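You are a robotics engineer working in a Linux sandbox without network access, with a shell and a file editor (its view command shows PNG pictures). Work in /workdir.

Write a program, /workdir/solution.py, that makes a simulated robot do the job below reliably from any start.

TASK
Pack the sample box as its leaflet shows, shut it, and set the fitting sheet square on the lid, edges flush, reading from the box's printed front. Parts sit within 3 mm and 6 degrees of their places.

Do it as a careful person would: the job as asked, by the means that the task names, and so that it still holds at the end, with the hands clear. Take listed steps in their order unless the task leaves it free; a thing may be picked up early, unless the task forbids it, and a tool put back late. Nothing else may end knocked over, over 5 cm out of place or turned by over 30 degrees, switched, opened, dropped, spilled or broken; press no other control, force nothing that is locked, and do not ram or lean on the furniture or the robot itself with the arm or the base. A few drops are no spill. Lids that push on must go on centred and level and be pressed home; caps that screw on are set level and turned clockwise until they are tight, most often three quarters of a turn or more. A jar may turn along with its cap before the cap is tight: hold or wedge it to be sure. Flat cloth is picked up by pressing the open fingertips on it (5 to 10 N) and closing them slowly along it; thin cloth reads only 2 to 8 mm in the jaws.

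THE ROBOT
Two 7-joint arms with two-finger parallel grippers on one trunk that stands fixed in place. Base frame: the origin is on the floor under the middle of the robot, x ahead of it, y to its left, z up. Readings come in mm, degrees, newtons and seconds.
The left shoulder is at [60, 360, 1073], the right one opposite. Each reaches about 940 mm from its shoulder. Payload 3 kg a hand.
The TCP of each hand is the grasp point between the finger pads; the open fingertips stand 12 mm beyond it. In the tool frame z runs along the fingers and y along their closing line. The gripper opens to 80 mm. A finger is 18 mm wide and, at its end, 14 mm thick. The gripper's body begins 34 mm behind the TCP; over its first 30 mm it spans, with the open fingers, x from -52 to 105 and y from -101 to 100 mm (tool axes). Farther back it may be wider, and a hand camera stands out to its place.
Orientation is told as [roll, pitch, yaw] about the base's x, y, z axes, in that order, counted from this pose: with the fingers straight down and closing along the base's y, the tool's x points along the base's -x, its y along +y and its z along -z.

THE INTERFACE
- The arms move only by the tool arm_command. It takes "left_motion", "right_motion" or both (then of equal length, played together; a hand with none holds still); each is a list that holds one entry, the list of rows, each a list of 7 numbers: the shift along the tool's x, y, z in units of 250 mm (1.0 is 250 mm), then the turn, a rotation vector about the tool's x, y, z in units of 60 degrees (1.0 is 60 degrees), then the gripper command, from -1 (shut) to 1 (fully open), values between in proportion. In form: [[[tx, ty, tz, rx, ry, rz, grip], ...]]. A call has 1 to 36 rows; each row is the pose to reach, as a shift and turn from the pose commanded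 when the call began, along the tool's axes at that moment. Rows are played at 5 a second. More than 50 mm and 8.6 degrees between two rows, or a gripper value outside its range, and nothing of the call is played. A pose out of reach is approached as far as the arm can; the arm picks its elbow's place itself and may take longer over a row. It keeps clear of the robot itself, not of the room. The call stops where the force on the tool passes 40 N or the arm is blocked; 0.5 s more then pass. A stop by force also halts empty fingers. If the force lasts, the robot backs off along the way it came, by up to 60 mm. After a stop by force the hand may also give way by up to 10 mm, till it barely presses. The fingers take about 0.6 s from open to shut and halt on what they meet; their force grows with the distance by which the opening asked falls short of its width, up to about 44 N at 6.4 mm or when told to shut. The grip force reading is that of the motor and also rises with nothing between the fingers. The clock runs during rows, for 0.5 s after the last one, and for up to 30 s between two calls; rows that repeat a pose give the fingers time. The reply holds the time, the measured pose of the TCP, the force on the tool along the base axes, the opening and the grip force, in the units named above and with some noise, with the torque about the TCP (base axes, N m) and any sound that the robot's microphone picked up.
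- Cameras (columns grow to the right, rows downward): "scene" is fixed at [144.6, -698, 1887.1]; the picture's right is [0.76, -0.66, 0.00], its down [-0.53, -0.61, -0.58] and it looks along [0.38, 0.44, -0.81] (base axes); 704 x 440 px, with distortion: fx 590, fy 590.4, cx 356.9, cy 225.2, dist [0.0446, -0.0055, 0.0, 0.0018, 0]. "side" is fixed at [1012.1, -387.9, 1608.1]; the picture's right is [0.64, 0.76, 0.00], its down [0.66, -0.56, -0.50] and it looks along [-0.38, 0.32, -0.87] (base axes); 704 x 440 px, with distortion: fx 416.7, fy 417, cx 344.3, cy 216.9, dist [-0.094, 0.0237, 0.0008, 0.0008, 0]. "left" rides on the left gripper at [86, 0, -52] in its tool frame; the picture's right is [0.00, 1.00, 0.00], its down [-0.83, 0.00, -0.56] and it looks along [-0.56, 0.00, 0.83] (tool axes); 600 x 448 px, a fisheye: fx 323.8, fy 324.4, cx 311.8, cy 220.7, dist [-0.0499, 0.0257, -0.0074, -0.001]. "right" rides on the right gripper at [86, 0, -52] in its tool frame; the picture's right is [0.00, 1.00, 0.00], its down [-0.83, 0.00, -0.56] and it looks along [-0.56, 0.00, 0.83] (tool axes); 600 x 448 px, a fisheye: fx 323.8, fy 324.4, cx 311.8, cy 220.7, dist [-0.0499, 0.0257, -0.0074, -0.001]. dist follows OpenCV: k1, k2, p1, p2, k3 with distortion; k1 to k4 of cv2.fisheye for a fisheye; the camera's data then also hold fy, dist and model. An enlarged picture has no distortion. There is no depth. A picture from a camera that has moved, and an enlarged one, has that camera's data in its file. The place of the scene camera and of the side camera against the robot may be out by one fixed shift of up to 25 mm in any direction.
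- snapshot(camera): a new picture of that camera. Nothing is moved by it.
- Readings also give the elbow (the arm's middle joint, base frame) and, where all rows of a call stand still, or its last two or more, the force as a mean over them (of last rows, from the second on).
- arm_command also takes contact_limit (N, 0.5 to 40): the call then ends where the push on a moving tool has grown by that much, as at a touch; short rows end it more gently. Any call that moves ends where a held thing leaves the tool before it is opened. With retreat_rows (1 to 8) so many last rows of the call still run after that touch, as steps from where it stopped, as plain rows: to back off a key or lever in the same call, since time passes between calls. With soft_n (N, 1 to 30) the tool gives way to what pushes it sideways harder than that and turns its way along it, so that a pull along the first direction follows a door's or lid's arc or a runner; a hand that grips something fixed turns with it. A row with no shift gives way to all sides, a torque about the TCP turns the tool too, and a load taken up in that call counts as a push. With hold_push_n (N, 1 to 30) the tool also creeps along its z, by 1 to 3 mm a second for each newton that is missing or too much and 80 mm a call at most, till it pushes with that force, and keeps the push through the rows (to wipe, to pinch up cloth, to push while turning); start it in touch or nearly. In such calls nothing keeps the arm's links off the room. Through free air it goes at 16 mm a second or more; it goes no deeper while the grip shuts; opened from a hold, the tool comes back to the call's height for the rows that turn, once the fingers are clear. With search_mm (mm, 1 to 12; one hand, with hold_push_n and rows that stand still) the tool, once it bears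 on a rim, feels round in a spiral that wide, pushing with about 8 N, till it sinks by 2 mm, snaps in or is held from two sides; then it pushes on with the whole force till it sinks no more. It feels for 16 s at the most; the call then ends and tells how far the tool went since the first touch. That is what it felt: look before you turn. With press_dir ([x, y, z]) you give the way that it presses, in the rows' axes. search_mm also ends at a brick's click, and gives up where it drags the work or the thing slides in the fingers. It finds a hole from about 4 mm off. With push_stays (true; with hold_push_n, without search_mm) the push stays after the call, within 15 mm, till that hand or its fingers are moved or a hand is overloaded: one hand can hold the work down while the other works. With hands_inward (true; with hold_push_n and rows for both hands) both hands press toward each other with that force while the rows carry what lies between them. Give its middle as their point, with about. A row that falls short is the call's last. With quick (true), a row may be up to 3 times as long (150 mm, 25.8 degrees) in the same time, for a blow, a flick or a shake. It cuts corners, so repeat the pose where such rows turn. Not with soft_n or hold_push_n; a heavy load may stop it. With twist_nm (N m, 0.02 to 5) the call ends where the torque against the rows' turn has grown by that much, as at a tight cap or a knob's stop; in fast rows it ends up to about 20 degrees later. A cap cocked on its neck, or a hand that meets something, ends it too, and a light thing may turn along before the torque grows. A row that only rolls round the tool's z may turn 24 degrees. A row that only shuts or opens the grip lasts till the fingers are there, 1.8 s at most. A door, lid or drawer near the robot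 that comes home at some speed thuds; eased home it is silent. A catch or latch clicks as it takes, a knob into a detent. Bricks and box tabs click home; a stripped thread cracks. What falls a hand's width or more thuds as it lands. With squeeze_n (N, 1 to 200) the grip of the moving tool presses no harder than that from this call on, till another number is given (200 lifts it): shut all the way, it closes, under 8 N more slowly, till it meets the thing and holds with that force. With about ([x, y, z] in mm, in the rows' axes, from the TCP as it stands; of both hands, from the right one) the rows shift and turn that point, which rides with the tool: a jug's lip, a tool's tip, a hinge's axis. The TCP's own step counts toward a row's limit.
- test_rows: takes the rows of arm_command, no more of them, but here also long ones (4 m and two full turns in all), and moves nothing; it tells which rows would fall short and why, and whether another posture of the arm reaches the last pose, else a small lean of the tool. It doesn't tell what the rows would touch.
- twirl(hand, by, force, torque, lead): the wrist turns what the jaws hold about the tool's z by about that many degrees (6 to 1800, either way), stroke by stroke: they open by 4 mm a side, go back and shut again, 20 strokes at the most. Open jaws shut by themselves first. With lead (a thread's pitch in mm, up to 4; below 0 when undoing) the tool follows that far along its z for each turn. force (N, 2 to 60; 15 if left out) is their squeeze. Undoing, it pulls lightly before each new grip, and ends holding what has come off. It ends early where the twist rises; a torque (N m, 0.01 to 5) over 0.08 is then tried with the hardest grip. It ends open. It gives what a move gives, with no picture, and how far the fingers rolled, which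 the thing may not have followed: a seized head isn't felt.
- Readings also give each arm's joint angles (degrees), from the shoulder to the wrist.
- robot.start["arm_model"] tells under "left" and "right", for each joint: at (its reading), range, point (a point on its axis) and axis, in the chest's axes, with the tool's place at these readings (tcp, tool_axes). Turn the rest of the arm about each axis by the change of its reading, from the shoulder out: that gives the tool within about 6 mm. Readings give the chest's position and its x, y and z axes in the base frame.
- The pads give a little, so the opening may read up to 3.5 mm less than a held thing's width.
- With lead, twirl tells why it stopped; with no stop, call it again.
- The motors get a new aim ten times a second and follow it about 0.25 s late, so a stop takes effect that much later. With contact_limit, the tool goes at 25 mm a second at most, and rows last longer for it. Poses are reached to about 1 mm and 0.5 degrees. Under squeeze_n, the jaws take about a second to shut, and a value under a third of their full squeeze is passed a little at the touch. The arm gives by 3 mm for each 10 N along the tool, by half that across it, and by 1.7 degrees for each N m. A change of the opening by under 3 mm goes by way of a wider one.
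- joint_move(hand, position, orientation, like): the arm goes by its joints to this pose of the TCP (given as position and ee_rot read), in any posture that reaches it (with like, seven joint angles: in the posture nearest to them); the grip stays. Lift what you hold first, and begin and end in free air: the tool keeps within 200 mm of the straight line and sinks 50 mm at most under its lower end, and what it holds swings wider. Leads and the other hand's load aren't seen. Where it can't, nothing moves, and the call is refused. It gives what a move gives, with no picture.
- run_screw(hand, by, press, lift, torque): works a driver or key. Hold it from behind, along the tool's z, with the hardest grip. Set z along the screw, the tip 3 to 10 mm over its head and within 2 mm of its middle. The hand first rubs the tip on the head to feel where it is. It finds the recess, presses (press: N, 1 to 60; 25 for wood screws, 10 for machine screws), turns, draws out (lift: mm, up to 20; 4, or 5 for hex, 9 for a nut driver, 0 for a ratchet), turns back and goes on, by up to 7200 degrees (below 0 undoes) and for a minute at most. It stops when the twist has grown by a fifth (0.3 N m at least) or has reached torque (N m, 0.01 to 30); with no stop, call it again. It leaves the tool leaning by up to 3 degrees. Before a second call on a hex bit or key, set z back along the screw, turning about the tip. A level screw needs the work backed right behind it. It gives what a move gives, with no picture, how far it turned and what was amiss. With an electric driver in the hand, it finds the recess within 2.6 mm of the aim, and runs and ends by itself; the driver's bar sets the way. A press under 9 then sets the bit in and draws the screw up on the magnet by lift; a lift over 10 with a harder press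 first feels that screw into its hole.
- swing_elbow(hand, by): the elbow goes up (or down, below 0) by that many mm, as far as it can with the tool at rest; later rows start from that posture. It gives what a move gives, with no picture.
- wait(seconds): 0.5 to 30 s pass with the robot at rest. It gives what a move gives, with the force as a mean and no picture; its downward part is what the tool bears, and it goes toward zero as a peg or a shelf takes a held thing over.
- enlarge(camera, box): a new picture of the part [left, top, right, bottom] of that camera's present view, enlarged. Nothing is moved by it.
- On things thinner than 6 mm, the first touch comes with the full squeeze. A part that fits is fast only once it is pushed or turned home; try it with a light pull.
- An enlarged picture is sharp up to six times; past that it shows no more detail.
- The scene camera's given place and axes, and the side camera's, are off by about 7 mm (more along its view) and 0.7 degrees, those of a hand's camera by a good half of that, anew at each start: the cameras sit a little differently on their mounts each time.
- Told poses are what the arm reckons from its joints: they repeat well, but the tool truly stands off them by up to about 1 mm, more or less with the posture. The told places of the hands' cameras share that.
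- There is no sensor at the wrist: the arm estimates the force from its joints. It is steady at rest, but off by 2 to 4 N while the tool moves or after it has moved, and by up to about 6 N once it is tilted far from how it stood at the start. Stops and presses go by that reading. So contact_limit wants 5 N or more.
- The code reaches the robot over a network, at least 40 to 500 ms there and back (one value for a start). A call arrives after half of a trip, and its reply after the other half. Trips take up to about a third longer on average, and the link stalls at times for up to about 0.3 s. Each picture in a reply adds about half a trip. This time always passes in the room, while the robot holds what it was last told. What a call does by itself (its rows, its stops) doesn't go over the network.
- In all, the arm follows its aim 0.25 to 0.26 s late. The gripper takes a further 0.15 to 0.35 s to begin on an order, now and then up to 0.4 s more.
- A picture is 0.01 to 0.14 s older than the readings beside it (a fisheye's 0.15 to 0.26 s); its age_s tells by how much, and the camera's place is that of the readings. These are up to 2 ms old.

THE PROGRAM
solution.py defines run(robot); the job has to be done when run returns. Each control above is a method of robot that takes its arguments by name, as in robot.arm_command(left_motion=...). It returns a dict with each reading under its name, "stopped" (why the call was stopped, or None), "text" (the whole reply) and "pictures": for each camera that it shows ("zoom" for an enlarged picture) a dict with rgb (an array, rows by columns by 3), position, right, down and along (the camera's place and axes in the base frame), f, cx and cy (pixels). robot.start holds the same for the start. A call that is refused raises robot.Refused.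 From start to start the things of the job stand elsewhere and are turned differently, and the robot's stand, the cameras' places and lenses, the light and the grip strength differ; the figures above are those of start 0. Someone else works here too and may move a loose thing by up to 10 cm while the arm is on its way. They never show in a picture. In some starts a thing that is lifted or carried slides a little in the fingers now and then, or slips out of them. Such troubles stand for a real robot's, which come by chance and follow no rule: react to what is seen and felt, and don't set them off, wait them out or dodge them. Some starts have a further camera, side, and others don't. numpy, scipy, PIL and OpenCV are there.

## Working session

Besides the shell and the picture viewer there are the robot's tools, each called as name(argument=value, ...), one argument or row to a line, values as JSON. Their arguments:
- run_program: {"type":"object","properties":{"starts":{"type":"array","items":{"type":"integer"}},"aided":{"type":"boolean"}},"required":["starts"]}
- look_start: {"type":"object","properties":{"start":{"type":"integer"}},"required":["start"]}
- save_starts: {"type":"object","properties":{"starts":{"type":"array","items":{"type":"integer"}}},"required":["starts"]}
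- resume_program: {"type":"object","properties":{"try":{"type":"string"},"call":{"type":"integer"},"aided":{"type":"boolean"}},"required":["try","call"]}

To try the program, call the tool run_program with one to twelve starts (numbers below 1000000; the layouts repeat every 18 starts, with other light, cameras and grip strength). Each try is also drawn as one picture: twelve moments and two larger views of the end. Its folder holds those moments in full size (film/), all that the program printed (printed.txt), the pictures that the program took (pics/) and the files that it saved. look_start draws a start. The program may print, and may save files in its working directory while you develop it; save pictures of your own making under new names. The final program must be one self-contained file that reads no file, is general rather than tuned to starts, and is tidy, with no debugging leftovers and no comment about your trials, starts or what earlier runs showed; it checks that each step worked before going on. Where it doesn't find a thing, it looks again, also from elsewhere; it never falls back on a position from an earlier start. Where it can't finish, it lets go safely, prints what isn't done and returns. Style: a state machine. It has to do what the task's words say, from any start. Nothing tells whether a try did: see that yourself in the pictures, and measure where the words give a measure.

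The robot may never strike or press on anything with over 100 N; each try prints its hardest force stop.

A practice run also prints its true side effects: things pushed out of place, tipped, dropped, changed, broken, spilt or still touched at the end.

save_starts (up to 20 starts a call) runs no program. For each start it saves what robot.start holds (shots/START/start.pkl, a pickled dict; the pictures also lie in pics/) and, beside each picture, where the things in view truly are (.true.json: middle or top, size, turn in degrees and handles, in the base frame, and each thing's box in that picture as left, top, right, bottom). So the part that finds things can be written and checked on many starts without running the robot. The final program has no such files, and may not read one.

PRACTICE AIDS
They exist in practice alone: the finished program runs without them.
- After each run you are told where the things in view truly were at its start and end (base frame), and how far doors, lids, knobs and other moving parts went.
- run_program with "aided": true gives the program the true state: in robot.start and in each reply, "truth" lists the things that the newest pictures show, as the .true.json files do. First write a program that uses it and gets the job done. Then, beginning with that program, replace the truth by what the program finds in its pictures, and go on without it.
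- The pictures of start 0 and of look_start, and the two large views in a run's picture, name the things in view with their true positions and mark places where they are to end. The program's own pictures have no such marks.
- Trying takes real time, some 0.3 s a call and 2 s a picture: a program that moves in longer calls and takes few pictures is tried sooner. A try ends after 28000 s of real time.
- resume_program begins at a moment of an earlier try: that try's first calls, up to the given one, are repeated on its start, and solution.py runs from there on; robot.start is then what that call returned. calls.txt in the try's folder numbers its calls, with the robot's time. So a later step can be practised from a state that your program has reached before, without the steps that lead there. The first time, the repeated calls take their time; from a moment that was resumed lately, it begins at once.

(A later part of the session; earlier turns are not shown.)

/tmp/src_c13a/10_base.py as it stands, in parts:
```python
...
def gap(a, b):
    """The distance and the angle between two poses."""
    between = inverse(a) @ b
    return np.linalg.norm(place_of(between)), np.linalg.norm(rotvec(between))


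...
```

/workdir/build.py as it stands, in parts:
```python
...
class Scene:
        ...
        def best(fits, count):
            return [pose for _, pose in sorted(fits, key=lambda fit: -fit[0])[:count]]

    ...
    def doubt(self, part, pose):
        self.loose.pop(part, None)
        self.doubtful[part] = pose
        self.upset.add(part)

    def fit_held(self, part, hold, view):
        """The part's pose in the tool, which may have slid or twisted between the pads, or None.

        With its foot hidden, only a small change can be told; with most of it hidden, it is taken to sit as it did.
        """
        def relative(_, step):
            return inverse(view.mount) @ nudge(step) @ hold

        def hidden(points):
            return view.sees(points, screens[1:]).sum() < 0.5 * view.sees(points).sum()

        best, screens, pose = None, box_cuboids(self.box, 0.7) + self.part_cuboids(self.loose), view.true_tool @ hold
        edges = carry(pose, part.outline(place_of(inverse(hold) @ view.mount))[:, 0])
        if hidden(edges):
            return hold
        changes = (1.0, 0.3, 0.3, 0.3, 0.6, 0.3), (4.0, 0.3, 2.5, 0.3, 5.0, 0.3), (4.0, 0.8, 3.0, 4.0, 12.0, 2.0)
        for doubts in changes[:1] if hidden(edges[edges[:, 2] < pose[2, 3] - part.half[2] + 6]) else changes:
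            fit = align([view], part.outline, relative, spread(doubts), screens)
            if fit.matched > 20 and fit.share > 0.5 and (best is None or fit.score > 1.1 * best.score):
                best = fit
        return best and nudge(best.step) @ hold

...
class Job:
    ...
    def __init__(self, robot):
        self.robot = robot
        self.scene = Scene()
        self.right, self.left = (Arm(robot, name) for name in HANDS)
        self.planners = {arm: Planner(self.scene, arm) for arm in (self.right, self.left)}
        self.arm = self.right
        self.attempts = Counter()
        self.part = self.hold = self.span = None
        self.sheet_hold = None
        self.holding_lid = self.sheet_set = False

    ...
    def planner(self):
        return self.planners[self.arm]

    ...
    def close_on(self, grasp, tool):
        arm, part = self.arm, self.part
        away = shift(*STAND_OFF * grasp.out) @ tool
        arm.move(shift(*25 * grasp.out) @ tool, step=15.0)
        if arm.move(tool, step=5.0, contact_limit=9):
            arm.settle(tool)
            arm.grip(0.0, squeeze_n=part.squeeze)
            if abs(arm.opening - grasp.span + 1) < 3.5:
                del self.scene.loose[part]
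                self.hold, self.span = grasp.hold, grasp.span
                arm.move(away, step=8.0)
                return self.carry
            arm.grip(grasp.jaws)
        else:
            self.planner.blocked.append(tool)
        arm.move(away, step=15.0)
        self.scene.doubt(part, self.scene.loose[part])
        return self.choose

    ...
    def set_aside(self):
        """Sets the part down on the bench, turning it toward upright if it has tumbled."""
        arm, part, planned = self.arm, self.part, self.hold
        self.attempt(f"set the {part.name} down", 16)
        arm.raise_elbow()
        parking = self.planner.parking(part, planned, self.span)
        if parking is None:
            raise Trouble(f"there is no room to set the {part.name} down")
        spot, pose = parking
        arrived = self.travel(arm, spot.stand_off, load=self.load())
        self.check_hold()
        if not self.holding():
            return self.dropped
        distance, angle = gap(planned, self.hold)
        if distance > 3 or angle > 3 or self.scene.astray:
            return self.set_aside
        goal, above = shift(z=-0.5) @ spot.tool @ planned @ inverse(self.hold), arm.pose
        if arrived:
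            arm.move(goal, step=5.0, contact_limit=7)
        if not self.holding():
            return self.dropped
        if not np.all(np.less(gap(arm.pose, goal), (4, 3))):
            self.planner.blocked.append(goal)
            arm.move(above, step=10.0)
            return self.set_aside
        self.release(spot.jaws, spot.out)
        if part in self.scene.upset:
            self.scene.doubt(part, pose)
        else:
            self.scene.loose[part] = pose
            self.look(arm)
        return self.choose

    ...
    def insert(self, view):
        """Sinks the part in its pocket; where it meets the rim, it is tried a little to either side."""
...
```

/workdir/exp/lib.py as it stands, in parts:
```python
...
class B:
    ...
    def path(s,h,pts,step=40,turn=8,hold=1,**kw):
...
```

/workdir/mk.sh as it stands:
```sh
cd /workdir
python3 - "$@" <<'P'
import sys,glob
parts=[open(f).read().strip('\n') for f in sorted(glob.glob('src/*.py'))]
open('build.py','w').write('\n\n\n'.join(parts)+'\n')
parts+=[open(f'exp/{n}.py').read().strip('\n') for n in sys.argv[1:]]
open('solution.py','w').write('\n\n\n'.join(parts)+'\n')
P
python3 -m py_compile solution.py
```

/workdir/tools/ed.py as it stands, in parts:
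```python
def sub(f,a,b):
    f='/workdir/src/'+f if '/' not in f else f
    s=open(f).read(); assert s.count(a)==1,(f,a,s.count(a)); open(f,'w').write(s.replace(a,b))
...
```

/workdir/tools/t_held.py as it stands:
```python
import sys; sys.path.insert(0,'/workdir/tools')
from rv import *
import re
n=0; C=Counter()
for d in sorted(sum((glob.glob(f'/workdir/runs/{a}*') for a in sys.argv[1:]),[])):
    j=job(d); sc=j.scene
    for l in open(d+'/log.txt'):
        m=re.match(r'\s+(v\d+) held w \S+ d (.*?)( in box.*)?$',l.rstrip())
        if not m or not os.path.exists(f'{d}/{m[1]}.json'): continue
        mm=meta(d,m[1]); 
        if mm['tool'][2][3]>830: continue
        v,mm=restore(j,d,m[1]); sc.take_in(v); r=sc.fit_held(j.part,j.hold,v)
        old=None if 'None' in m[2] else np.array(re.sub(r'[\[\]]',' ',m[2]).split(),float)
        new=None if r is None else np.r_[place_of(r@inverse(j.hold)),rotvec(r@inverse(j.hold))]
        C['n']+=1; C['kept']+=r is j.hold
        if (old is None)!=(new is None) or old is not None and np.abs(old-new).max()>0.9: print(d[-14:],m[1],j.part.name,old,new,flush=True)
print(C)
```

```bash
cd /workdir; cat > /tmp/e.py <<'EOF'
import sys; sys.path.insert(0,'/workdir/tools')
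from ed import *
sub(S,"            if fit.matched > 20 and fit.share > 0.5 and (best is None or fit.score > 1.1 * best.score):",
      "            if fit.share > (0.5 if fit.matched > 20 else 0.7) and (best is None or fit.score > 1.1 * best.score):")
sub(J,'''        """Sets the part down on the bench, turning it toward upright if it has tumbled."""
''','''        """Sets the part down on the bench, turning it toward upright if it has tumbled.

        Where it touches down too early in one place after another, it sits lower in the fingers than it seems to.
        """
''')
sub(J,'''        if not np.all(np.less(gap(arm.pose, goal), (4, 3))):
            self.planner.blocked.append(goal)
''','''        if not np.all(np.less(gap(arm.pose, goal), (4 + 5 * self.early_touches, 3))):
            self.early_touches += arrived
            self.planner.blocked.append(goal)
''')
sub(J,"        if part in self.scene.upset:\n            self.scene.doubt(part, pose)","        if part in self.scene.upset or self.early_touches:\n            self.scene.doubt(part, pose)")
sub(J,"                self.hold, self.span = grasp.hold, grasp.span\n","                self.hold, self.span, self.early_touches = grasp.hold, grasp.span, 0\n")
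sub(J,"        self.part = self.hold = self.span = None\n","        self.part = self.hold = self.span = None\n        self.early_touches = 0\n")
EOF
python /tmp/e.py; cat src/10_base.py | sed -n 100,343p; cat exp/dbg.py
```

```text
def cos(angle):
    return np.cos(np.radians(angle))


def cuboid(pose, x, y, z):
    """A cuboid, as its middle's pose and its half sizes, from its spans in the given frame."""
    spans = np.array([x, y, z], float)
    return pose @ shift(*spans.mean(1)), np.abs(spans[:, 1] - spans[:, 0]) / 2


def skin(cuboids, spacing, radius=0.0):
    """Spheres, as rows of x, y, z and radius, on the faces of the cuboids."""
    found = []
    for pose, half in cuboids:
        grid = np.stack(np.meshgrid(*(np.linspace(-1, 1, int(2 * size / spacing) + 2) for size in half)), -1).reshape(-1, 3)
        found.append(carry(pose, grid[np.abs(grid).max(1) == 1] * half))
    points = np.concatenate(found)
    return np.c_[points, np.full(len(points), radius)]


def screened(eye, points, cuboids):
    """Which points have one of the cuboids between them and the eye."""
    rays = points.reshape(-1, 3) - eye
    ways, hidden = unit(rays), np.zeros(len(rays), bool)
    for pose, half in cuboids:
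        toward = place_of(pose) - eye
        tangent = toward @ toward - half @ half
        near = ways @ toward > (np.sqrt(tangent) if tangent > 0 else -np.inf)
        start, way = -toward @ pose[:3, :3], rays[near] @ pose[:3, :3] + 1e-9
        low, high = (-half - start) / way, (half - start) / way
        enter, leave = np.minimum(low, high).max(1), np.maximum(low, high).min(1)
        hidden[near] |= (enter < leave) & (enter < 1) & (leave > 0)
    return hidden.reshape(points.shape[:-1])


# ---------------------------------------------------------------- the arms

FINGERS_DOWN = np.diag([-1.0, 1.0, -1.0, 1.0])
TIP, FINGER_WIDTH = 12.0, 18.0
FULL_OPENING, WIDEST_GRASP = 80.0, 66.0
UPPER_ARM, LOWER_ARM, WRIST_BACK, WRIST_ASIDE = 327.0, 393.0, 207.0, 88.0
EASY_REACH, LONGEST_REACH = 690.0, 715.0
HOME_POSTURE = [0.0, 20.0, 0.0, 120.0, 0.0, 45.0, 0.0]
ROWS_A_CALL = 36


def tool_pose(place, yaw=0.0, pitch=0.0, roll=0.0):
    """The tool pointing down, pitched about its closing line, rolled, and yawed."""
    return shift(*place) @ turn(z=yaw) @ turn(x=roll) @ turn(y=pitch) @ FINGERS_DOWN


def yaw_of(pose):
    """How far the tool is turned about the upright, whichever way it leans."""
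    return np.degrees(np.arctan2(-pose[1, 0] - pose[0, 1], pose[1, 1] - pose[0, 0]))


def yaw_and_lean(pose):
    """Splits the tool's turn into a yaw and the lean that is left in the yawed frame."""
    yaw = yaw_of(pose)
    return yaw, rotvec(turn(z=-yaw) @ pose @ FINGERS_DOWN)


class Arm:
    """One arm: its readings, its reach and its moves."""

    def __init__(self, robot, name):
        self.robot, self.name = robot, name
        self.side = 1 if name == "left" else -1
        self.read(robot.start)
        self.jaws = self.opening
        self.shoulder = np.add(robot.start["chest position"], robot.start["arm_model"][name]["point"][0])
        self.mount = inverse(self.pose) @ camera_pose(robot.start["pictures"][name])

    def read(self, reply):
        pose = shift(*reply[self.name + "_position"])
        pose[:3, :3] = Rotation.from_euler("xyz", reply[self.name + "_ee_rot"], degrees=True).as_matrix()
        self.pose = pose @ FINGERS_DOWN
        self.opening, self.elbow = reply[self.name + "_gripper_width"], np.array(reply[self.name + "_elbow"])
        self.stopped = reply.get("stopped")
        self.lost_hold = "left the tool" in (self.stopped or "")

    def picture(self):
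        picture = self.robot.snapshot(camera=self.name)["pictures"][self.name]
        self.pose = camera_pose(picture) @ inverse(self.mount)
        return View(picture, self.name, self.pose, self.opening)

    def enlarge(self, view, points):
        """Adds an enlarged picture of these points to the view that the camera still has."""
        pixels, size = view.pixels(points), np.array(view.rgb.shape[1::-1]) - 1
        middle, half = pixels.mean(0), max(np.ptp(pixels, axis=0).max() / 2 + 12, 55)
        if view.framed(middle):
            box = np.clip([middle - half, middle + half], 0, size).astype(int).ravel().tolist()
            view.add_zoom(self.robot.enlarge(camera=self.name, box=box)["pictures"]["zoom"])

    def wrist(self, pose):
        """Where the wrist's middle lies when it faces the shoulder."""
        axis = pose[:3, 2]
        hub = place_of(pose) - WRIST_BACK * axis
        inward = self.shoulder - hub
        return hub + WRIST_ASIDE * unit(inward - axis * (inward @ axis))

    def stretch(self, pose):
        return np.linalg.norm(self.wrist(pose) - self.shoulder)

    def middle_yaw(self, pose):
        """The tool's yaw at this place with the last joint in the middle of its range."""
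        out = self.wrist(pose) - self.shoulder
        return np.degrees(np.arctan2(out[1], out[0])) - 45 * self.side

    def wind(self, pose):
        """About how far the last joint stands from the middle of its range."""
        return wrap(yaw_of(pose) - self.middle_yaw(pose))

    def bend(self, pose):
        """How far to the left of the arm's own bearing a level hand points."""
        out, ahead = place_of(pose) - WRIST_BACK * pose[:3, 2] - self.shoulder, pose[:3, 2]
        return np.degrees(np.arctan2(np.cross(out, ahead)[2], out[:2] @ ahead[:2]))

    def droop(self, pose):
        """The angle between the forearm and the line from the shoulder to the wrist."""
        far = self.stretch(pose)
        return np.degrees(np.arccos(min((LOWER_ARM ** 2 + far ** 2 - UPPER_ARM ** 2) / (2 * LOWER_ARM * far), 1)))

    def flex(self, pose):
        """About how much more steeply than the forearm the tool points down."""
        out = unit(self.wrist(pose) - self.shoulder)
        return np.degrees(np.arctan2(-pose[2, 2], pose[:3, 2] @ unit(out * [1, 1, 0])) + np.arcsin(out[2])) - self.droop(pose) - 12

    def reaches(self, pose, wind=145.0):
        """Whether the arm gets to the pose with its joints well inside their ranges; a leaning tool leaves less choice."""
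        if self.stretch(pose) > LONGEST_REACH or abs(self.wind(pose)) > wind:
            return False
        return pose[2, 2] < -cos(20) or self.flex(pose) > max(3, (abs(self.wind(pose)) - 100) * 1.2)

    def drawn_in(self, pose, *like):
        """The pose, brought toward the shoulder until it is in easy reach, or no farther off than those like it."""
        limit = max([EASY_REACH] + [self.stretch(other) for other in like])
        while self.stretch(pose) > limit + 0.1:
            pose = shift(*(self.stretch(pose) - limit) * unit(self.shoulder - self.wrist(pose)) * [1, 1, 0]) @ pose
        return pose

    def viewpoint(self, eye, yaw, slant):
        """The tool's pose with its camera at this place, or as near as the arm gets, looking down at this slant."""
        pose = tool_pose((0, 0, 0), yaw, tilt(self.mount) - slant)
        return self.drawn_in(shift(*(eye - carry(pose, place_of(self.mount)))) @ pose)

    def line(self, start, end, step=45.0, swing=8.0):
        """Poses along a straight way; the yaw goes round the side that the last joint allows.

        The left arm has postures of its own for its near-level poses, and takes the short way to them.
        """
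        yaws = [self.middle_yaw(pose) + self.wind(pose) for pose in (start, end)]
        leans = [yaw_and_lean(pose)[1] for pose in (start, end)]
        if abs(wrap(yaws[1] - yaws[0])) < 25 or self.name == "left" and np.linalg.norm(leans, axis=1).max() > 58:
            yaws[1] = yaws[0] + wrap(yaws[1] - yaws[0])
        angle = np.hypot(yaws[1] - yaws[0], 1.3 * np.linalg.norm(leans[1] - leans[0]))
        count = int(max(gap(start, end)[0] / step, angle / swing)) + 1

        def between(share):
            place, yaw, lean = (first + (last - first) * share for first, last in ((place_of(start), place_of(end)), yaws, leans))
            pose = shift(*place) @ turn(z=yaw) @ turn(*lean) @ FINGERS_DOWN
            return self.drawn_in(pose, start, end) if angle > 25 else pose
        return [between(share) for share in np.arange(1, count + 1) / count]

    def way(self, stops, step=45.0, swing=8.0, dwell=0):
        """Poses through all the stops, resting at each corner for so many rows."""
        poses, last = [], self.pose
        for stop in stops:
            poses += poses[-1:] * dwell + self.line(last, stop, step, swing)
            last = stop
        return poses

    def rows(self, poses, jaws):
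        """Rows from the present pose; a turn is counted on past the half."""
        rows, last = [], np.zeros(3)
        for pose, width in zip(inverse(self.pose) @ np.array(poses), jaws):
            short = rotvec(pose)
            last = min((short, short - 360 * unit(short)), key=lambda way: np.linalg.norm(way - last))
            rows.append([*(place_of(pose) / 250).tolist(), *(last / 60).tolist(), float(np.clip(width / 40 - 1, -1, 1))])
        return rows

    def command(self, rows, **options):
        self.read(self.robot.arm_command(**{self.name + "_motion": [rows]}, **options))
        return not self.stopped

    def play(self, poses, jaws=None, **options):
        """Runs through the poses; tells whether the tool got to the last one."""
        steps = list(zip(poses, np.broadcast_to(self.jaws if jaws is None else jaws, len(poses))))
        steps.append(steps[-1])
        while steps:
            batch = []
            while steps and len(batch) < ROWS_A_CALL:
                pose, self.jaws = steps[0]
                way = self.line(batch[-1][0] if batch else self.pose, pose, 49.0, 8.4)
                batch.append(steps.pop(0) if len(way) == 1 else (way[0], self.jaws))
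            if not self.command(self.rows(*zip(*batch)), **options) or gap(self.pose, batch[-1][0])[0] > 150:
                return False
        distance, angle = gap(self.pose, poses[-1])
        return distance < 6 and angle < 3

    def nearly_at(self, pose):
        """Whether a move that nothing stopped fell short by no more than a joint at its limit explains."""
        return not self.stopped and bool(np.all(np.less(gap(self.pose, pose), (12, 8))))

    def move(self, *stops, jaws=None, step=45.0, swing=7.5, **options):
        return self.play(self.way(stops, step, swing, dwell=1), jaws, **options)

    def settle(self, pose, within=0.3, angle=0.15):
        """Takes up what a move has left over."""
        for _ in range(3):
            distance, off = gap(self.pose, pose)
            if distance < within and off < angle or not self.move(pose):
                return

    def grip(self, width, **options):
        self.jaws = width
        return self.command([[0.0] * 6 + [float(np.clip(width / 40 - 1, -1, 1))]] * 2, **options)

    def can_follow(self, stops):
        """Asks the robot whether the arm can go through these poses from where it is."""
        poses = self.way(stops, 400.0, 40.0)[:ROWS_A_CALL]
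        try:
            reply = self.robot.test_rows(**{self.name + "_motion": [self.rows(poses, [self.jaws] * len(poses))]})
        except self.robot.Refused:
            return False
        return "fall short" not in reply["text"]

    def take_posture(self, pose, joints):
        """Goes to a pose in free air, in the posture nearest to these joint angles."""
        orientation = Rotation.from_matrix((pose @ FINGERS_DOWN)[:3, :3]).as_euler("xyz", degrees=True)
        try:
            self.read(self.robot.joint_move(hand=self.name, position=place_of(pose).tolist(), orientation=orientation.tolist(), like=joints))
        except self.robot.Refused:
            return self.move(pose)
        return not self.stopped

    def raise_elbow(self):
        """Brings the elbow back over the line from the shoulder to the wrist, where the plans expect it."""
        if abs(unit(np.cross(UP, self.wrist(self.pose) - self.shoulder)) @ (self.elbow - self.shoulder)) > 70:
            self.read(self.robot.swing_elbow(hand=self.name, by=300))

    def rest(self, seconds=0.5):
        self.read(self.robot.wait(seconds=seconds))
import json, time, traceback
_T={}; _N=[0]; _J=[None]
_TN={'rail':'sample rail','small block':'small show block','medium block':'medium show block','large block':'large show block','white pot':'white cap pot','orange pack':'orange seal pack','yellow pot':'yellow grease pot'}
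np.set_printoptions(precision=2,suppress=True,linewidth=200)
_LOG=open('log.txt','w'); _print=print; _SAID=[]
def print(*a):
    _print(*a,file=_LOG,flush=True)
    if str(a[0]).startswith(('Stopped','Not done','Done','The ','Traceback')): _SAID.append(' '.join(map(str,a))[:110])
def _f(p): return 'None' if p is None else f'{place_of(p)} {rotvec(p)}'
class _R:
    def __init__(s,r):
        s.r=r; s.start=r.start; s.Refused=r.Refused; s.n=0; s.t=0
        if not all(h in r.start.get('pictures',{}) for h in HANDS):
            z={h:r.snapshot(camera=h) for h in HANDS}; s.start={**r.start,**z['left'],'pictures':{h:z[h]['pictures'][h] for h in HANDS}}
            s.start.setdefault('arm_model',{h:{'point':[[60,360*k,0]]} for h,k in (('left',1),('right',-1))})
    def __getattr__(s,k):
        def call(**a):
            try: z=getattr(s.r,k)(**a)
            except s.r.Refused as e: print('  REFUSED',k,e); raise
            s.n+=1; s.t=z.get('time_s',s.t); s.last=z
            for t in z.get('truth') or []: _T[t['name']]=t
            if z.get('stopped'): print(f'  #{s.n} STOP',z['stopped'][8:75])
            if z.get('heard'): print(f'  #{s.n} heard',z['heard'])
            if k=='test_rows' and 'fall short' in z['text']: print(f'  #{s.n} test:',z['text'][:160].replace('\n',' '))
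            if k=='arm_command': s.cmd=z
            if k=='swing_elbow': print('   elbow',z[a['hand']+'_joint angles'])
            return z
        return call
def _wrap(cls,name,after):
    f=getattr(cls,name)
    def g(*a,**k):
        r=f(*a,**k); after(r,*a,**k); return r
    setattr(cls,name,g)
def _pic(v,arm):
    j=_J[0]; z=j.robot.last; p=z['pictures'][arm.name]; n=f'v{j.robot.n:03d}'; v.name=n
    cv2.imwrite(n+'.png',p['rgb'][:,:,::-1]); d={k:(x.tolist() if hasattr(x,'tolist') else x) for k,x in p.items() if k!='rgb'}
    sc=j.scene; d.update(tool=arm.pose.tolist(),width=arm.opening,hand=arm.name,truth=z.get('truth'),state=sc.state.tolist(),cover=sc.cover.tolist(),lid=sc.lid,
        part=j.part and j.part.name,hold=None if j.hold is None else j.hold.tolist(),doubtful={p.name:q.tolist() for p,q in sc.doubtful.items()},upset=[p.name for p in sc.upset],packed={p.name:q.tolist() for p,q in sc.packed.items()},loose={p.name:q.tolist() for p,q in sc.loose.items()},
        sheet=None if sc.sheet is None else sc.sheet.tolist(),rest=None if sc.rest is None else sc.rest.tolist(),bench={k:x.tolist() for k,x in sc.bench.items()})
    json.dump(d,open(n+'.json','w'))
_wrap(Arm,'picture',_pic)
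def _play(r,arm,poses,*a,**k):
    if not r: print(f'  #{_J[0].robot.n} short',arm.name,np.array(gap(arm.pose,poses[-1])),'joints',_J[0].robot.cmd[arm.name+'_joint angles'],'F',_J[0].robot.cmd[arm.name+'_contact_force'],'w',arm.opening)
_wrap(Arm,'play',_play)
_wrap(Scene,'take_in',lambda r,s,v: None if r else print('  ',v.name,'no box'))
def _held(r,s,part,hold,v):
    o='' if r is None or not v.shows_box else 'in box '+_f(inverse(s.box@part.seat())@v.true_tool@r)
    print('  ',v.name,'held w',v.opening,'d',_f(None if r is None else r@inverse(hold)),o)
_wrap(Scene,'fit_held',_held)
_wrap(Scene,'fit_in_box',lambda r,s,p,v: print('  ',v.name,'pocket',_f(None if r is None else inverse(s.box@p.seat())@r)))
_wrap(Scene,'lid_angle',lambda r,s,v: print('  ',v.name,'lid',r and round(r,1),_T.get('sample box lid',{}).get('now','')))
_wrap(Scene,'find_part',lambda r,s,p,vs: print('   find',p.name,r and carry(inverse(s.box),place_of({**s.loose,**s.doubtful}[p])).round(),vs[-1].name))
_wrap(Scene,'fit_sheet',lambda r,s,p,vs,*a: print('  ',vs[-1].name,'sheet',_f(None if r is None else inverse(s.sheet_place)@r)))
_wrap(Arm,'take_posture',lambda r,a,*z: print('   posture',a.name,_J[0].robot.last[a.name+'_joint angles']))
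_wrap(Arm,'grip',lambda r,a,w,**k: w or print('   grip',a.opening))
_wrap(Scene,'find_fixture',lambda r,s,f,v: print('   fixtures',len(s.fixtures)))
_wrap(Planner,'parking',lambda r,s,p,h,w: print('   parking',r and _f(inverse(s.scene.box)@r[1]),r and yaw_and_lean(r[0].tool)))
def _tr(p):
    t=_T.get(_TN[p.name]); return t and (t['centre'],t['yaw'],t['tilt'])
_wrap(Scene,'settle',lambda r,s,p,f: print('   settle',p.name,*((place_of(s.loose[p]).round(),'z',s.loose[p][:3,2].round(2),'turns',p.turns(s.loose[p])) if f else ['MISSING']),'truth',_tr(p)))
_wrap(Scene,'doubt',lambda r,s,p,q: print('   doubt',p.name,place_of(q).round(),'truth',_tr(p)))
def _zoom(r,a,v,pts):
    if v.zoom:
        p=_J[0].robot.last['pictures']['zoom']; cv2.imwrite('z'+v.name+'.png',p['rgb'][:,:,::-1]); json.dump({k:(x.tolist() if hasattr(x,'tolist') else x) for k,x in p.items() if k!='rgb'},open('z'+v.name+'.json','w'))
_wrap(Arm,'enlarge',_zoom)
def _state(name):
    f=getattr(Job,name)
    def g(j,*a):
        print(f'#{j.robot.n} t={j.robot.t:.0f} {name}',j.part.name+' '+j.arm.name[0] if j.part and name in('pick','search','set_aside','pack','drag') else '',
              *([round(yaw_and_lean(a[1])[0]),yaw_and_lean(a[1])[1].round(),'jaws',a[0].jaws,'out',a[0].out] if name=='close_on' else []))
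        return f(j,*a)
    setattr(Job,name,g)
for _n in 'check_landing centre_rail examine press_lid inspect drag survey search hold_lid open_lid shut_lid pick close_on set_aside pack withdraw dropped locate_sheet scoop_sheet lay_sheet square_sheet'.split(): _state(_n)
def run(robot):
    j=_J[0]=Job(_R(robot))
    try: j.run()
    except Exception: print(traceback.format_exc())
    _print(' | '.join(_SAID)); print('calls',j.robot.n,'time',j.robot.t,'cpu',round(time.process_time()))
```

```bash
cd /workdir; sh mk.sh dbg; python tools/t_held.py 056 057 2>&1 | tail -30
```

```text
uns/057_start2 v139 small block None [-0.79  0.33 -0.78  0.11  3.95  0.17]
uns/057_start2 v143 small block None [-2.23  0.08 -0.77 -0.03  0.15  0.03]
uns/057_start2 v149 small block None [-2.52  0.24 -0.66  0.2  -0.42  0.17]
uns/057_start2 v155 small block None [-2.09  0.05 -0.94  0.    0.3   0.  ]
uns/057_start2 v161 small block None [-2.23  0.07 -0.6  -0.02 -0.05  0.02]
uns/057_start2 v167 small block None [-2.04  0.11 -0.53 -0.04 -0.    0.03]
uns/057_start2 v173 small block None [-1.89  0.05 -0.56 -0.02  0.05  0.02]
uns/057_start2 v179 small block None [-1.29  0.   -0.74  0.01  0.37 -0.01]
uns/057_start2 v185 small block None [-1.31 -0.01 -0.68  0.01  0.33 -0.01]
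uns/057_start2 v191 small block None [-1.18 -0.02 -0.74  0.    0.45 -0.01]
uns/057_start2 v197 small block None [-1.79 -0.02  0.05  0.01  3.56 -0.01]
uns/057_start2 v206 small block None [-1.41 -0.04  0.72 -0.02 -0.59  0.01]
uns/057_start2 v212 small block None [ -1.94   0.43   0.11   0.2  -11.7    0.23]
uns/057_start2 v218 small block None [-1.44 -0.03  0.82 -0.01 -0.5   0.  ]
uns/057_start2 v224 small block None [-2.43  0.02  1.14 -0.94 -4.52  0.  ]
Counter({'n': 339, 'kept': 0})
```

run_program(
  starts=[207,208,209,210,211,212,213,214,215],
  aided=true,
)

```text
start 207: the program ran to its end; ended at 646 s after 382 calls; force stops 0; side effects: none; picture: runs/058_start207/film.png
truly, at the start (base frame, mm): white sample box middle [566.0, 49.0, 759.0], turned -98.0 degrees; sample rail middle [793.0, -226.0, 740.0], turned 123.0 degrees; large show block middle [582.0, -233.0, 743.0], turned -129.0 degrees; medium show block middle [499.0, -233.0, 741.0], turned -157.0 degrees; small show block middle [770.0, -46.0, 740.0], turned -33.0 degrees; yellow grease pot middle [685.0, -278.0, 744.0], turned 114.0 degrees; white cap pot middle [488.0, -102.0, 743.0], turned 99.0 degrees; orange seal pack middle [643.0, -113.0, 742.0], turned -64.0 degrees; fitting sheet middle [680.0, 290.0, 765.0], turned 17.0 degrees; sample box lid middle [710.0, 29.0, 827.0], turned to 150.0 degrees (shut 0.0, open 150.0); blue camera head middle [572.0, -338.0, 779.0], turned -90.0 degrees; sheet rest middle [680.0, 290.0, 747.0], turned -67.0 degrees; green magnet head middle [634.0, -338.0, 781.0], turned -90.0 degrees; red probe head middle [696.0, -338.0, 775.0], turned -90.0 degrees; tool block middle [665.0, -338.0, 763.0], turned -90.0 degrees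; dock post middle [645.0, -428.0, 775.0], turned -94.0 degrees
truly, at the end (base frame, mm): white sample box middle [569.0, 41.0, 759.0], turned -98.0 degrees; sample rail middle [615.0, 35.0, 764.0], turned 82.0 degrees; large show block middle [577.0, 98.0, 767.0], turned -98.0 degrees; medium show block middle [567.0, 29.0, 765.0], turned 82.0 degrees; yellow grease pot middle [531.0, 109.0, 768.0], turned -6.0 degrees; white cap pot middle [514.0, -14.0, 767.0], turned -171.0 degrees; orange seal pack middle [521.0, 47.0, 766.0], turned 82.0 degrees; fitting sheet middle [569.0, 41.0, 791.0], turned -98.0 degrees; blue camera head middle [572.0, -338.0, 779.0], turned -90.0 degrees; green magnet head middle [634.0, -338.0, 781.0], turned -90.0 degrees; dock post middle [645.0, -428.0, 775.0], turned -94.0 degrees; red probe head middle [696.0, -338.0, 775.0], turned -90.0 degrees; tool block middle [665.0, -338.0, 763.0], turned -90.0 degrees
truly, parts that move: sample box lid turns from 0 (shut) to 150 (open) degrees: 150 at the start, -0 to 150 on the way, -0 at the end
Done.

start 208: the program ran to its end; ended at 576 s after 306 calls; force stops 0; side effects: none; picture: runs/058_start208/film.png
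truly, at the start (base frame, mm): white sample box middle [596.0, -53.0, 759.0], turned -79.0 degrees; sample rail middle [791.0, -312.0, 740.0], turned -91.0 degrees; large show block middle [691.0, -271.0, 743.0], turned -142.0 degrees; medium show block middle [866.0, -290.0, 741.0], turned -96.0 degrees; small show block middle [597.0, -349.0, 740.0], turned 125.0 degrees; yellow grease pot middle [477.0, -316.0, 744.0], turned -56.0 degrees; white cap pot middle [744.0, -357.0, 743.0], turned -140.0 degrees; orange seal pack middle [585.0, -265.0, 742.0], turned -101.0 degrees; fitting sheet middle [615.0, 190.0, 765.0], turned -17.0 degrees; blue camera head middle [572.0, -438.0, 779.0], turned -90.0 degrees; green magnet head middle [634.0, -438.0, 781.0], turned -90.0 degrees; dock post middle [645.0, -528.0, 775.0], turned -94.0 degrees; red probe head middle [696.0, -438.0, 775.0], turned -90.0 degrees; tool block middle [665.0, -438.0, 763.0], turned -90.0 degrees; yellow nozzle head middle [758.0, -438.0, 776.0], turned -90.0 degrees; dock post middle [745.0, -528.0, 775.0], turned -85.0 degrees
truly, at the end (base frame, mm): white sample box middle [599.0, -53.0, 759.0], turned -79.0 degrees; sample rail middle [644.0, -44.0, 764.0], turned 102.0 degrees; medium show block middle [601.0, -65.0, 765.0], turned -79.0 degrees; yellow grease pot middle [541.0, -1.0, 768.0], turned 79.0 degrees; orange seal pack middle [551.0, -63.0, 766.0], turned 101.0 degrees; fitting sheet middle [599.0, -53.0, 791.0], turned -79.0 degrees; blue camera head middle [572.0, -438.0, 779.0], turned -90.0 degrees; green magnet head middle [634.0, -438.0, 781.0], turned -90.0 degrees; red probe head middle [696.0, -438.0, 775.0], turned -90.0 degrees; dock post middle [645.0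, -528.0, 775.0], turned -94.0 degrees; tool block middle [665.0, -438.0, 763.0], turned -90.0 degrees
truly, parts that move: sample box lid turns from 0 (shut) to 150 (open) degrees: 150 at the start, -0 to 150 on the way, -0 at the end
Done.

start 209: the program ran to its end; ended at 180 s after 51 calls; force stops 0; side effects: none; picture: runs/058_start209/film.png
truly, at the start (base frame, mm): white sample box middle [680.0, -100.0, 759.0], turned -90.0 degrees; sample rail middle [887.0, -326.0, 740.0], turned 106.0 degrees; large show block middle [844.0, -188.0, 743.0], turned 173.0 degrees; medium show block middle [589.0, -347.0, 741.0], turned 142.0 degrees; small show block middle [637.0, -421.0, 740.0], turned -40.0 degrees; yellow grease pot middle [747.0, -336.0, 744.0], turned -125.0 degrees; white cap pot middle [602.0, -282.0, 743.0], turned -22.0 degrees; orange seal pack middle [697.0, -260.0, 742.0], turned -13.0 degrees; fitting sheet middle [750.0, 128.0, 765.0], turned -17.0 degrees; blue camera head middle [672.0, -488.0, 779.0], turned -90.0 degrees; green magnet head middle [734.0, -488.0, 781.0], turned -90.0 degrees; red probe head middle [796.0, -488.0, 775.0], turned -90.0 degrees; tool block middle [765.0, -488.0, 763.0], turned -90.0 degrees; sheet rest middle [750.0, 128.0, 747.0], turned -101.0 degrees; dock post middle [745.0, -578.0, 775.0], turned -94.0 degrees; yellow nozzle head middle [858.0, -488.0, 776.0], turned -90.0 degrees
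truly, at the end (base frame, mm): white sample box middle [680.0, -100.0, 759.0], turned -90.0 degrees; sample rail middle [957.0, -397.0, 740.0], turned 109.0 degrees; large show block middle [844.0, -188.0, 743.0], turned 173.0 degrees; medium show block middle [589.0, -347.0, 741.0], turned 142.0 degrees; small show block middle [637.0, -421.0, 740.0], turned -40.0 degrees; yellow grease pot middle [747.0, -336.0, 744.0], turned -125.0 degrees; white cap pot middle [602.0, -282.0, 743.0], turned -22.0 degrees; orange seal pack middle [697.0, -260.0, 742.0], turned -13.0 degrees; fitting sheet middle [750.0, 128.0, 765.0], turned -17.0 degrees; blue camera head middle [672.0, -488.0, 779.0], turned -90.0 degrees; green magnet head middle [734.0, -488.0, 781.0], turned -90.0 degrees
truly, parts that move: sample box lid turns from 0 (shut) to 150 (open) degrees: 150 at the start, 150 to 150 on the way, 150 at the end
Stopped: could not find the rail where a hand can take it | Not done: pack the rail, pack the small block, pack the medium block, pack the large block, pack the white pot

start 210: the program ran to its end; ended at 524 s after 325 calls; force stops 0; side effects: none; picture: runs/058_start210/film.png
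truly, at the start (base frame, mm): white sample box middle [631.0, 101.0, 759.0], turned -91.0 degrees; sample rail middle [791.0, -196.0, 740.0], turned 8.0 degrees; large show block middle [474.0, -37.0, 743.0], turned -151.0 degrees; medium show block middle [656.0, -186.0, 741.0], turned 20.0 degrees; small show block middle [471.0, -143.0, 740.0], turned 117.0 degrees; yellow grease pot middle [643.0, -86.0, 744.0], turned -89.0 degrees; white cap pot middle [512.0, 44.0, 743.0], turned 7.0 degrees; orange seal pack middle [569.0, -101.0, 742.0], turned 142.0 degrees; fitting sheet middle [707.0, 348.0, 765.0], turned 8.0 degrees; green magnet head middle [634.0, -288.0, 781.0], turned -90.0 degrees; red probe head middle [696.0, -288.0, 775.0], turned -90.0 degrees; blue camera head middle [572.0, -288.0, 779.0], turned -90.0 degrees; yellow nozzle head middle [758.0, -288.0, 776.0], turned -90.0 degrees; tool block middle [665.0, -288.0, 763.0], turned -90.0 degrees; dock post middle [645.0, -378.0, 775.0], turned -94.0 degrees; dock post middle [745.0, -378.0, 775.0], turned -85.0 degrees
truly, at the end (base frame, mm): white sample box middle [634.0, 101.0, 759.0], turned -92.0 degrees; sample rail middle [679.0, 99.0, 764.0], turned 88.0 degrees; large show block middle [636.0, 158.0, 767.0], turned -92.0 degrees; medium show block middle [633.0, 88.0, 765.0], turned 88.0 degrees; small show block middle [632.0, 28.0, 764.0], turned -92.0 degrees; yellow grease pot middle [588.0, 164.0, 768.0], turned 15.0 degrees; white cap pot middle [584.0, 40.0, 767.0], turned 7.0 degrees; orange seal pack middle [585.0, 102.0, 766.0], turned -92.0 degrees; fitting sheet middle [634.0, 100.0, 791.0], turned -92.0 degrees; blue camera head middle [572.0, -288.0, 779.0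], turned -90.0 degrees; green magnet head middle [634.0, -288.0, 781.0], turned -90.0 degrees; dock post middle [645.0, -378.0, 775.0], turned -94.0 degrees; red probe head middle [696.0, -288.0, 775.0], turned -90.0 degrees; dock beam middle [560.0, -598.0, 747.0], turned -90.0 degrees; tool block middle [665.0, -288.0, 763.0], turned -90.0 degrees; beam rest middle [560.0, -598.0, 736.0], turned -90.0 degrees
truly, parts that move: sample box lid turns from 0 (shut) to 150 (open) degrees: 150 at the start, -0 to 150 on the way, -0 at the end
Done.

start 211: the program ran to its end; ended at 625 s after 369 calls; force stops 0; side effects: none; picture: runs/058_start211/film.png
truly, at the start (base frame, mm): white sample box middle [607.0, 49.0, 759.0], turned -90.0 degrees; sample rail middle [881.0, -265.0, 740.0], turned 42.0 degrees; large show block middle [484.0, -164.0, 743.0], turned 172.0 degrees; medium show block middle [587.0, -228.0, 741.0], turned 165.0 degrees; small show block middle [608.0, -138.0, 740.0], turned -72.0 degrees; yellow grease pot middle [755.0, -26.0, 744.0], turned -23.0 degrees; white cap pot middle [775.0, -193.0, 743.0], turned -119.0 degrees; orange seal pack middle [488.0, -4.0, 742.0], turned -60.0 degrees; fitting sheet middle [705.0, 288.0, 765.0], turned 10.0 degrees; blue camera head middle [572.0, -338.0, 779.0], turned -90.0 degrees; green magnet head middle [634.0, -338.0, 781.0], turned -90.0 degrees; red probe head middle [696.0, -338.0, 775.0], turned -90.0 degrees; sample box lid middle [753.0, 49.0, 827.0], turned to 150.0 degrees (shut 0.0, open 150.0); tool block middle [665.0, -338.0, 763.0], turned -90.0 degrees; sheet rest middle [705.0, 288.0, 747.0], turned -74.0 degrees; dock post middle [645.0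, -428.0, 775.0], turned -94.0 degrees
truly, at the end (base frame, mm): white sample box middle [611.0, 48.0, 759.0], turned -90.0 degrees; sample rail middle [657.0, 47.0, 764.0], turned 90.0 degrees; large show block middle [611.0, 106.0, 767.0], turned -90.0 degrees; medium show block middle [610.0, 35.0, 765.0], turned 90.0 degrees; small show block middle [612.0, -25.0, 764.0], turned -90.0 degrees; white cap pot middle [564.0, -15.0, 767.0], turned 0.0 degrees; orange seal pack middle [563.0, 47.0, 766.0], turned 90.0 degrees; fitting sheet middle [612.0, 48.0, 791.0], turned -90.0 degrees; blue camera head middle [572.0, -338.0, 779.0], turned -90.0 degrees; green magnet head middle [634.0, -338.0, 781.0], turned -90.0 degrees; dock post middle [645.0, -428.0, 775.0], turned -94.0 degrees; red probe head middle [696.0, -338.0, 775.0], turned -90.0 degrees; tool block middle [665.0, -338.0, 763.0], turned -90.0 degrees
truly, parts that move: sample box lid turns from 0 (shut) to 150 (open) degrees: 150 at the start, -0 to 150 on the way, -0 at the end
The large block slipped out of the fingers. | Done.

start 212: the program ran to its end; ended at 708 s after 381 calls; force stops 0; side effects: none; picture: runs/058_start212/film.png
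truly, at the start (base frame, mm): white sample box middle [584.0, -34.0, 759.0], turned -88.0 degrees; sample rail middle [782.0, -248.0, 740.0], turned -90.0 degrees; large show block middle [812.0, -92.0, 743.0], turned -71.0 degrees; medium show block middle [564.0, -302.0, 741.0], turned 44.0 degrees; small show block middle [731.0, -247.0, 740.0], turned -43.0 degrees; yellow grease pot middle [723.0, -158.0, 744.0], turned -150.0 degrees; white cap pot middle [522.0, -233.0, 743.0], turned 65.0 degrees; orange seal pack middle [649.0, -242.0, 742.0], turned 27.0 degrees; fitting sheet middle [610.0, 192.0, 765.0], turned -14.0 degrees; sheet rest middle [610.0, 192.0, 747.0], turned -98.0 degrees; sample box lid middle [730.0, -28.0, 827.0], turned to 150.0 degrees (shut 0.0, open 150.0); blue camera head middle [572.0, -438.0, 779.0], turned -90.0 degrees; green magnet head middle [634.0, -438.0, 781.0], turned -90.0 degrees; red probe head middle [696.0, -438.0, 775.0], turned -90.0 degrees; tool block middle [665.0, -438.0, 763.0], turned -90.0 degrees; dock post middle [645.0, -528.0, 775.0], turned -94.0 degrees
truly, at the end (base frame, mm): white sample box middle [586.0, -35.0, 759.0], turned -88.0 degrees; sample rail middle [631.0, -34.0, 764.0], turned -88.0 degrees; large show block middle [584.0, 23.0, 767.0], turned -88.0 degrees; medium show block middle [586.0, -48.0, 765.0], turned 92.0 degrees; small show block middle [588.0, -107.0, 764.0], turned -89.0 degrees; yellow grease pot middle [537.0, 26.0, 768.0], turned 127.0 degrees; white cap pot middle [540.0, -98.0, 767.0], turned -176.0 degrees; orange seal pack middle [537.0, -36.0, 766.0], turned -88.0 degrees; fitting sheet middle [586.0, -35.0, 791.0], turned -88.0 degrees; blue camera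 head middle [572.0, -438.0, 779.0], turned -90.0 degrees; green magnet head middle [634.0, -438.0, 781.0], turned -90.0 degrees; red probe head middle [696.0, -438.0, 775.0], turned -90.0 degrees; dock post middle [645.0, -528.0, 775.0], turned -94.0 degrees; tool block middle [665.0, -438.0, 763.0], turned -90.0 degrees
truly, parts that move: sample box lid turns from 0 (shut) to 150 (open) degrees: 150 at the start, -0 to 150 on the way, -0 at the end
The large block slipped out of the fingers. | The large block slipped out of the fingers. | The yellow pot slipped out of the fingers. | Done.

start 213: the program ran to its end; ended at 508 s after 236 calls; force stops 0; side effects: none; picture: runs/058_start213/film.png
truly, at the start (base frame, mm): white sample box middle [619.0, 59.0, 759.0], turned -85.0 degrees; sample rail middle [856.0, -119.0, 740.0], turned 132.0 degrees; large show block middle [749.0, -127.0, 743.0], turned -24.0 degrees; medium show block middle [723.0, -239.0, 741.0], turned 56.0 degrees; small show block middle [603.0, -197.0, 740.0], turned 15.0 degrees; yellow grease pot middle [815.0, 54.0, 744.0], turned -7.0 degrees; white cap pot middle [798.0, -233.0, 743.0], turned -112.0 degrees; orange seal pack middle [648.0, -113.0, 742.0], turned 77.0 degrees; fitting sheet middle [715.0, 272.0, 765.0], turned -2.0 degrees; sample box lid middle [764.0, 71.0, 827.0], turned to 150.0 degrees (shut 0.0, open 150.0); sheet rest middle [715.0, 272.0, 747.0], turned -86.0 degrees; blue camera head middle [622.0, -338.0, 779.0], turned -90.0 degrees; green magnet head middle [684.0, -338.0, 781.0], turned -90.0 degrees; red probe head middle [746.0, -338.0, 775.0], turned -90.0 degrees; tool block middle [715.0, -338.0, 763.0],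 turned -90.0 degrees; dock post middle [695.0, -428.0, 775.0], turned -94.0 degrees
truly, at the end (base frame, mm): white sample box middle [621.0, 61.0, 759.0], turned -84.0 degrees; sample rail middle [667.0, 64.0, 764.0], turned 96.0 degrees; large show block middle [615.0, 118.0, 767.0], turned 95.0 degrees; medium show block middle [622.0, 48.0, 765.0], turned 96.0 degrees; small show block middle [627.0, -10.0, 764.0], turned 96.0 degrees; yellow grease pot middle [831.0, 8.0, 746.0], turned 4.0 degrees; white cap pot middle [580.0, -5.0, 767.0], turned 144.0 degrees; orange seal pack middle [572.0, 56.0, 766.0], turned -85.0 degrees; fitting sheet middle [715.0, 272.0, 765.0], turned -2.0 degrees; blue camera head middle [622.0, -338.0, 779.0], turned -90.0 degrees; green magnet head middle [684.0, -338.0, 781.0], turned -90.0 degrees; dock post middle [695.0, -428.0, 775.0], turned -94.0 degrees
truly, parts that move: sample box lid turns from 0 (shut) to 150 (open) degrees: 150 at the start, 20.1 to 150 on the way, 150 at the end
The yellow pot slipped out of the fingers. | Stopped: could not find the yellow pot where a hand can take it | Not done: pack the yellow pot, shut the lid, set the sheet on the lid

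start 214: the program ran to its end; ended at 495 s after 272 calls; force stops 0; side effects: none; picture: runs/058_start214/film.png
truly, at the start (base frame, mm): white sample box middle [628.0, 15.0, 759.0], turned -96.0 degrees; sample rail middle [800.0, -106.0, 740.0], turned 42.0 degrees; large show block middle [482.0, -113.0, 743.0], turned -72.0 degrees; medium show block middle [507.0, -232.0, 741.0], turned 86.0 degrees; small show block middle [639.0, -166.0, 740.0], turned 56.0 degrees; yellow grease pot middle [651.0, -301.0, 744.0], turned -163.0 degrees; white cap pot middle [813.0, -263.0, 743.0], turned 27.0 degrees; orange seal pack middle [561.0, -198.0, 742.0], turned -105.0 degrees; fitting sheet middle [680.0, 250.0, 765.0], turned -11.0 degrees; blue camera head middle [572.0, -388.0, 779.0], turned -90.0 degrees; green magnet head middle [634.0, -388.0, 781.0], turned -90.0 degrees; red probe head middle [696.0, -388.0, 775.0], turned -90.0 degrees; tool block middle [665.0, -388.0, 763.0], turned -90.0 degrees; dock post middle [645.0, -478.0, 775.0], turned -94.0 degrees; yellow nozzle head middle [758.0, -388.0, 776.0], turned -90.0 degrees; dock post middle [745.0, -478.0, 775.0], turned -85.0 degrees
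truly, at the end (base frame, mm): white sample box middle [632.0, 15.0, 759.0], turned -96.0 degrees; large show block middle [637.0, 72.0, 767.0], turned -96.0 degrees; medium show block middle [630.0, 1.0, 765.0], turned 84.0 degrees; small show block middle [624.0, -56.0, 764.0], turned 84.0 degrees; yellow grease pot middle [590.0, 81.0, 768.0], turned 93.0 degrees; white cap pot middle [578.0, -42.0, 767.0], turned 162.0 degrees; orange seal pack middle [584.0, 20.0, 766.0], turned 84.0 degrees; fitting sheet middle [632.0, 15.0, 791.0], turned -96.0 degrees; blue camera head middle [572.0, -388.0, 779.0], turned -90.0 degrees; green magnet head middle [634.0, -388.0, 781.0], turned -90.0 degrees; dock post middle [645.0, -478.0, 775.0], turned -94.0 degrees; red probe head middle [696.0, -388.0, 775.0], turned -90.0 degrees; tool block middle [665.0, -388.0, 763.0], turned -90.0 degrees
truly, parts that move: sample box lid turns from 0 (shut) to 150 (open) degrees: 150 at the start, -0 to 150 on the way, -0 at the end
Done.

start 215: the program ran to its end; ended at 792 s after 380 calls; force stops 0; side effects: none; picture: runs/058_start215/film.png
truly, at the start (base frame, mm): white sample box middle [611.0, 85.0, 759.0], turned -88.0 degrees; sample rail middle [787.0, 6.0, 740.0], turned 20.0 degrees; large show block middle [486.0, 14.0, 743.0], turned 82.0 degrees; medium show block middle [718.0, -114.0, 741.0], turned -32.0 degrees; small show block middle [621.0, -136.0, 740.0], turned 39.0 degrees; yellow grease pot middle [490.0, -92.0, 744.0], turned -91.0 degrees; white cap pot middle [497.0, -195.0, 743.0], turned -63.0 degrees; orange seal pack middle [564.0, -86.0, 742.0], turned -89.0 degrees; fitting sheet middle [716.0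, 315.0, 765.0], turned 4.0 degrees; red probe head middle [696.0, -288.0, 775.0], turned -90.0 degrees; green magnet head middle [634.0, -288.0, 781.0], turned -90.0 degrees; yellow nozzle head middle [758.0, -288.0, 776.0], turned -90.0 degrees; blue camera head middle [572.0, -288.0, 779.0], turned -90.0 degrees; tool block middle [665.0, -288.0, 763.0], turned -90.0 degrees; dock post middle [645.0, -378.0, 775.0], turned -94.0 degrees; dock post middle [745.0, -378.0, 775.0], turned -85.0 degrees
truly, at the end (base frame, mm): white sample box middle [611.0, 79.0, 759.0], turned -90.0 degrees; sample rail middle [658.0, 78.0, 764.0], turned -90.0 degrees; large show block middle [612.0, 137.0, 767.0], turned -91.0 degrees; medium show block middle [611.0, 66.0, 765.0], turned -90.0 degrees; small show block middle [612.0, 6.0, 764.0], turned 89.0 degrees; yellow grease pot middle [565.0, 141.0, 768.0], turned 13.0 degrees; white cap pot middle [563.0, 18.0, 767.0], turned 40.0 degrees; orange seal pack middle [562.0, 79.0, 766.0], turned -90.0 degrees; fitting sheet middle [612.0, 78.0, 791.0], turned -90.0 degrees; blue camera head middle [572.0, -288.0, 779.0], turned -90.0 degrees; green magnet head middle [634.0, -288.0, 781.0], turned -90.0 degrees; dock post middle [645.0, -378.0, 775.0], turned -94.0 degrees; red probe head middle [696.0, -288.0, 775.0], turned -90.0 degrees; dock beam middle [560.0, -598.0, 747.0], turned -90.0 degrees; tool block middle [665.0, -288.0, 763.0], turned -90.0 degrees; beam rest middle [560.0, -598.0, 736.0], turned -90.0 degrees
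truly, parts that move: sample box lid turns from 0 (shut) to 150 (open) degrees: 150 at the start, -0 to 150 on the way, -0 at the end
Done.
```

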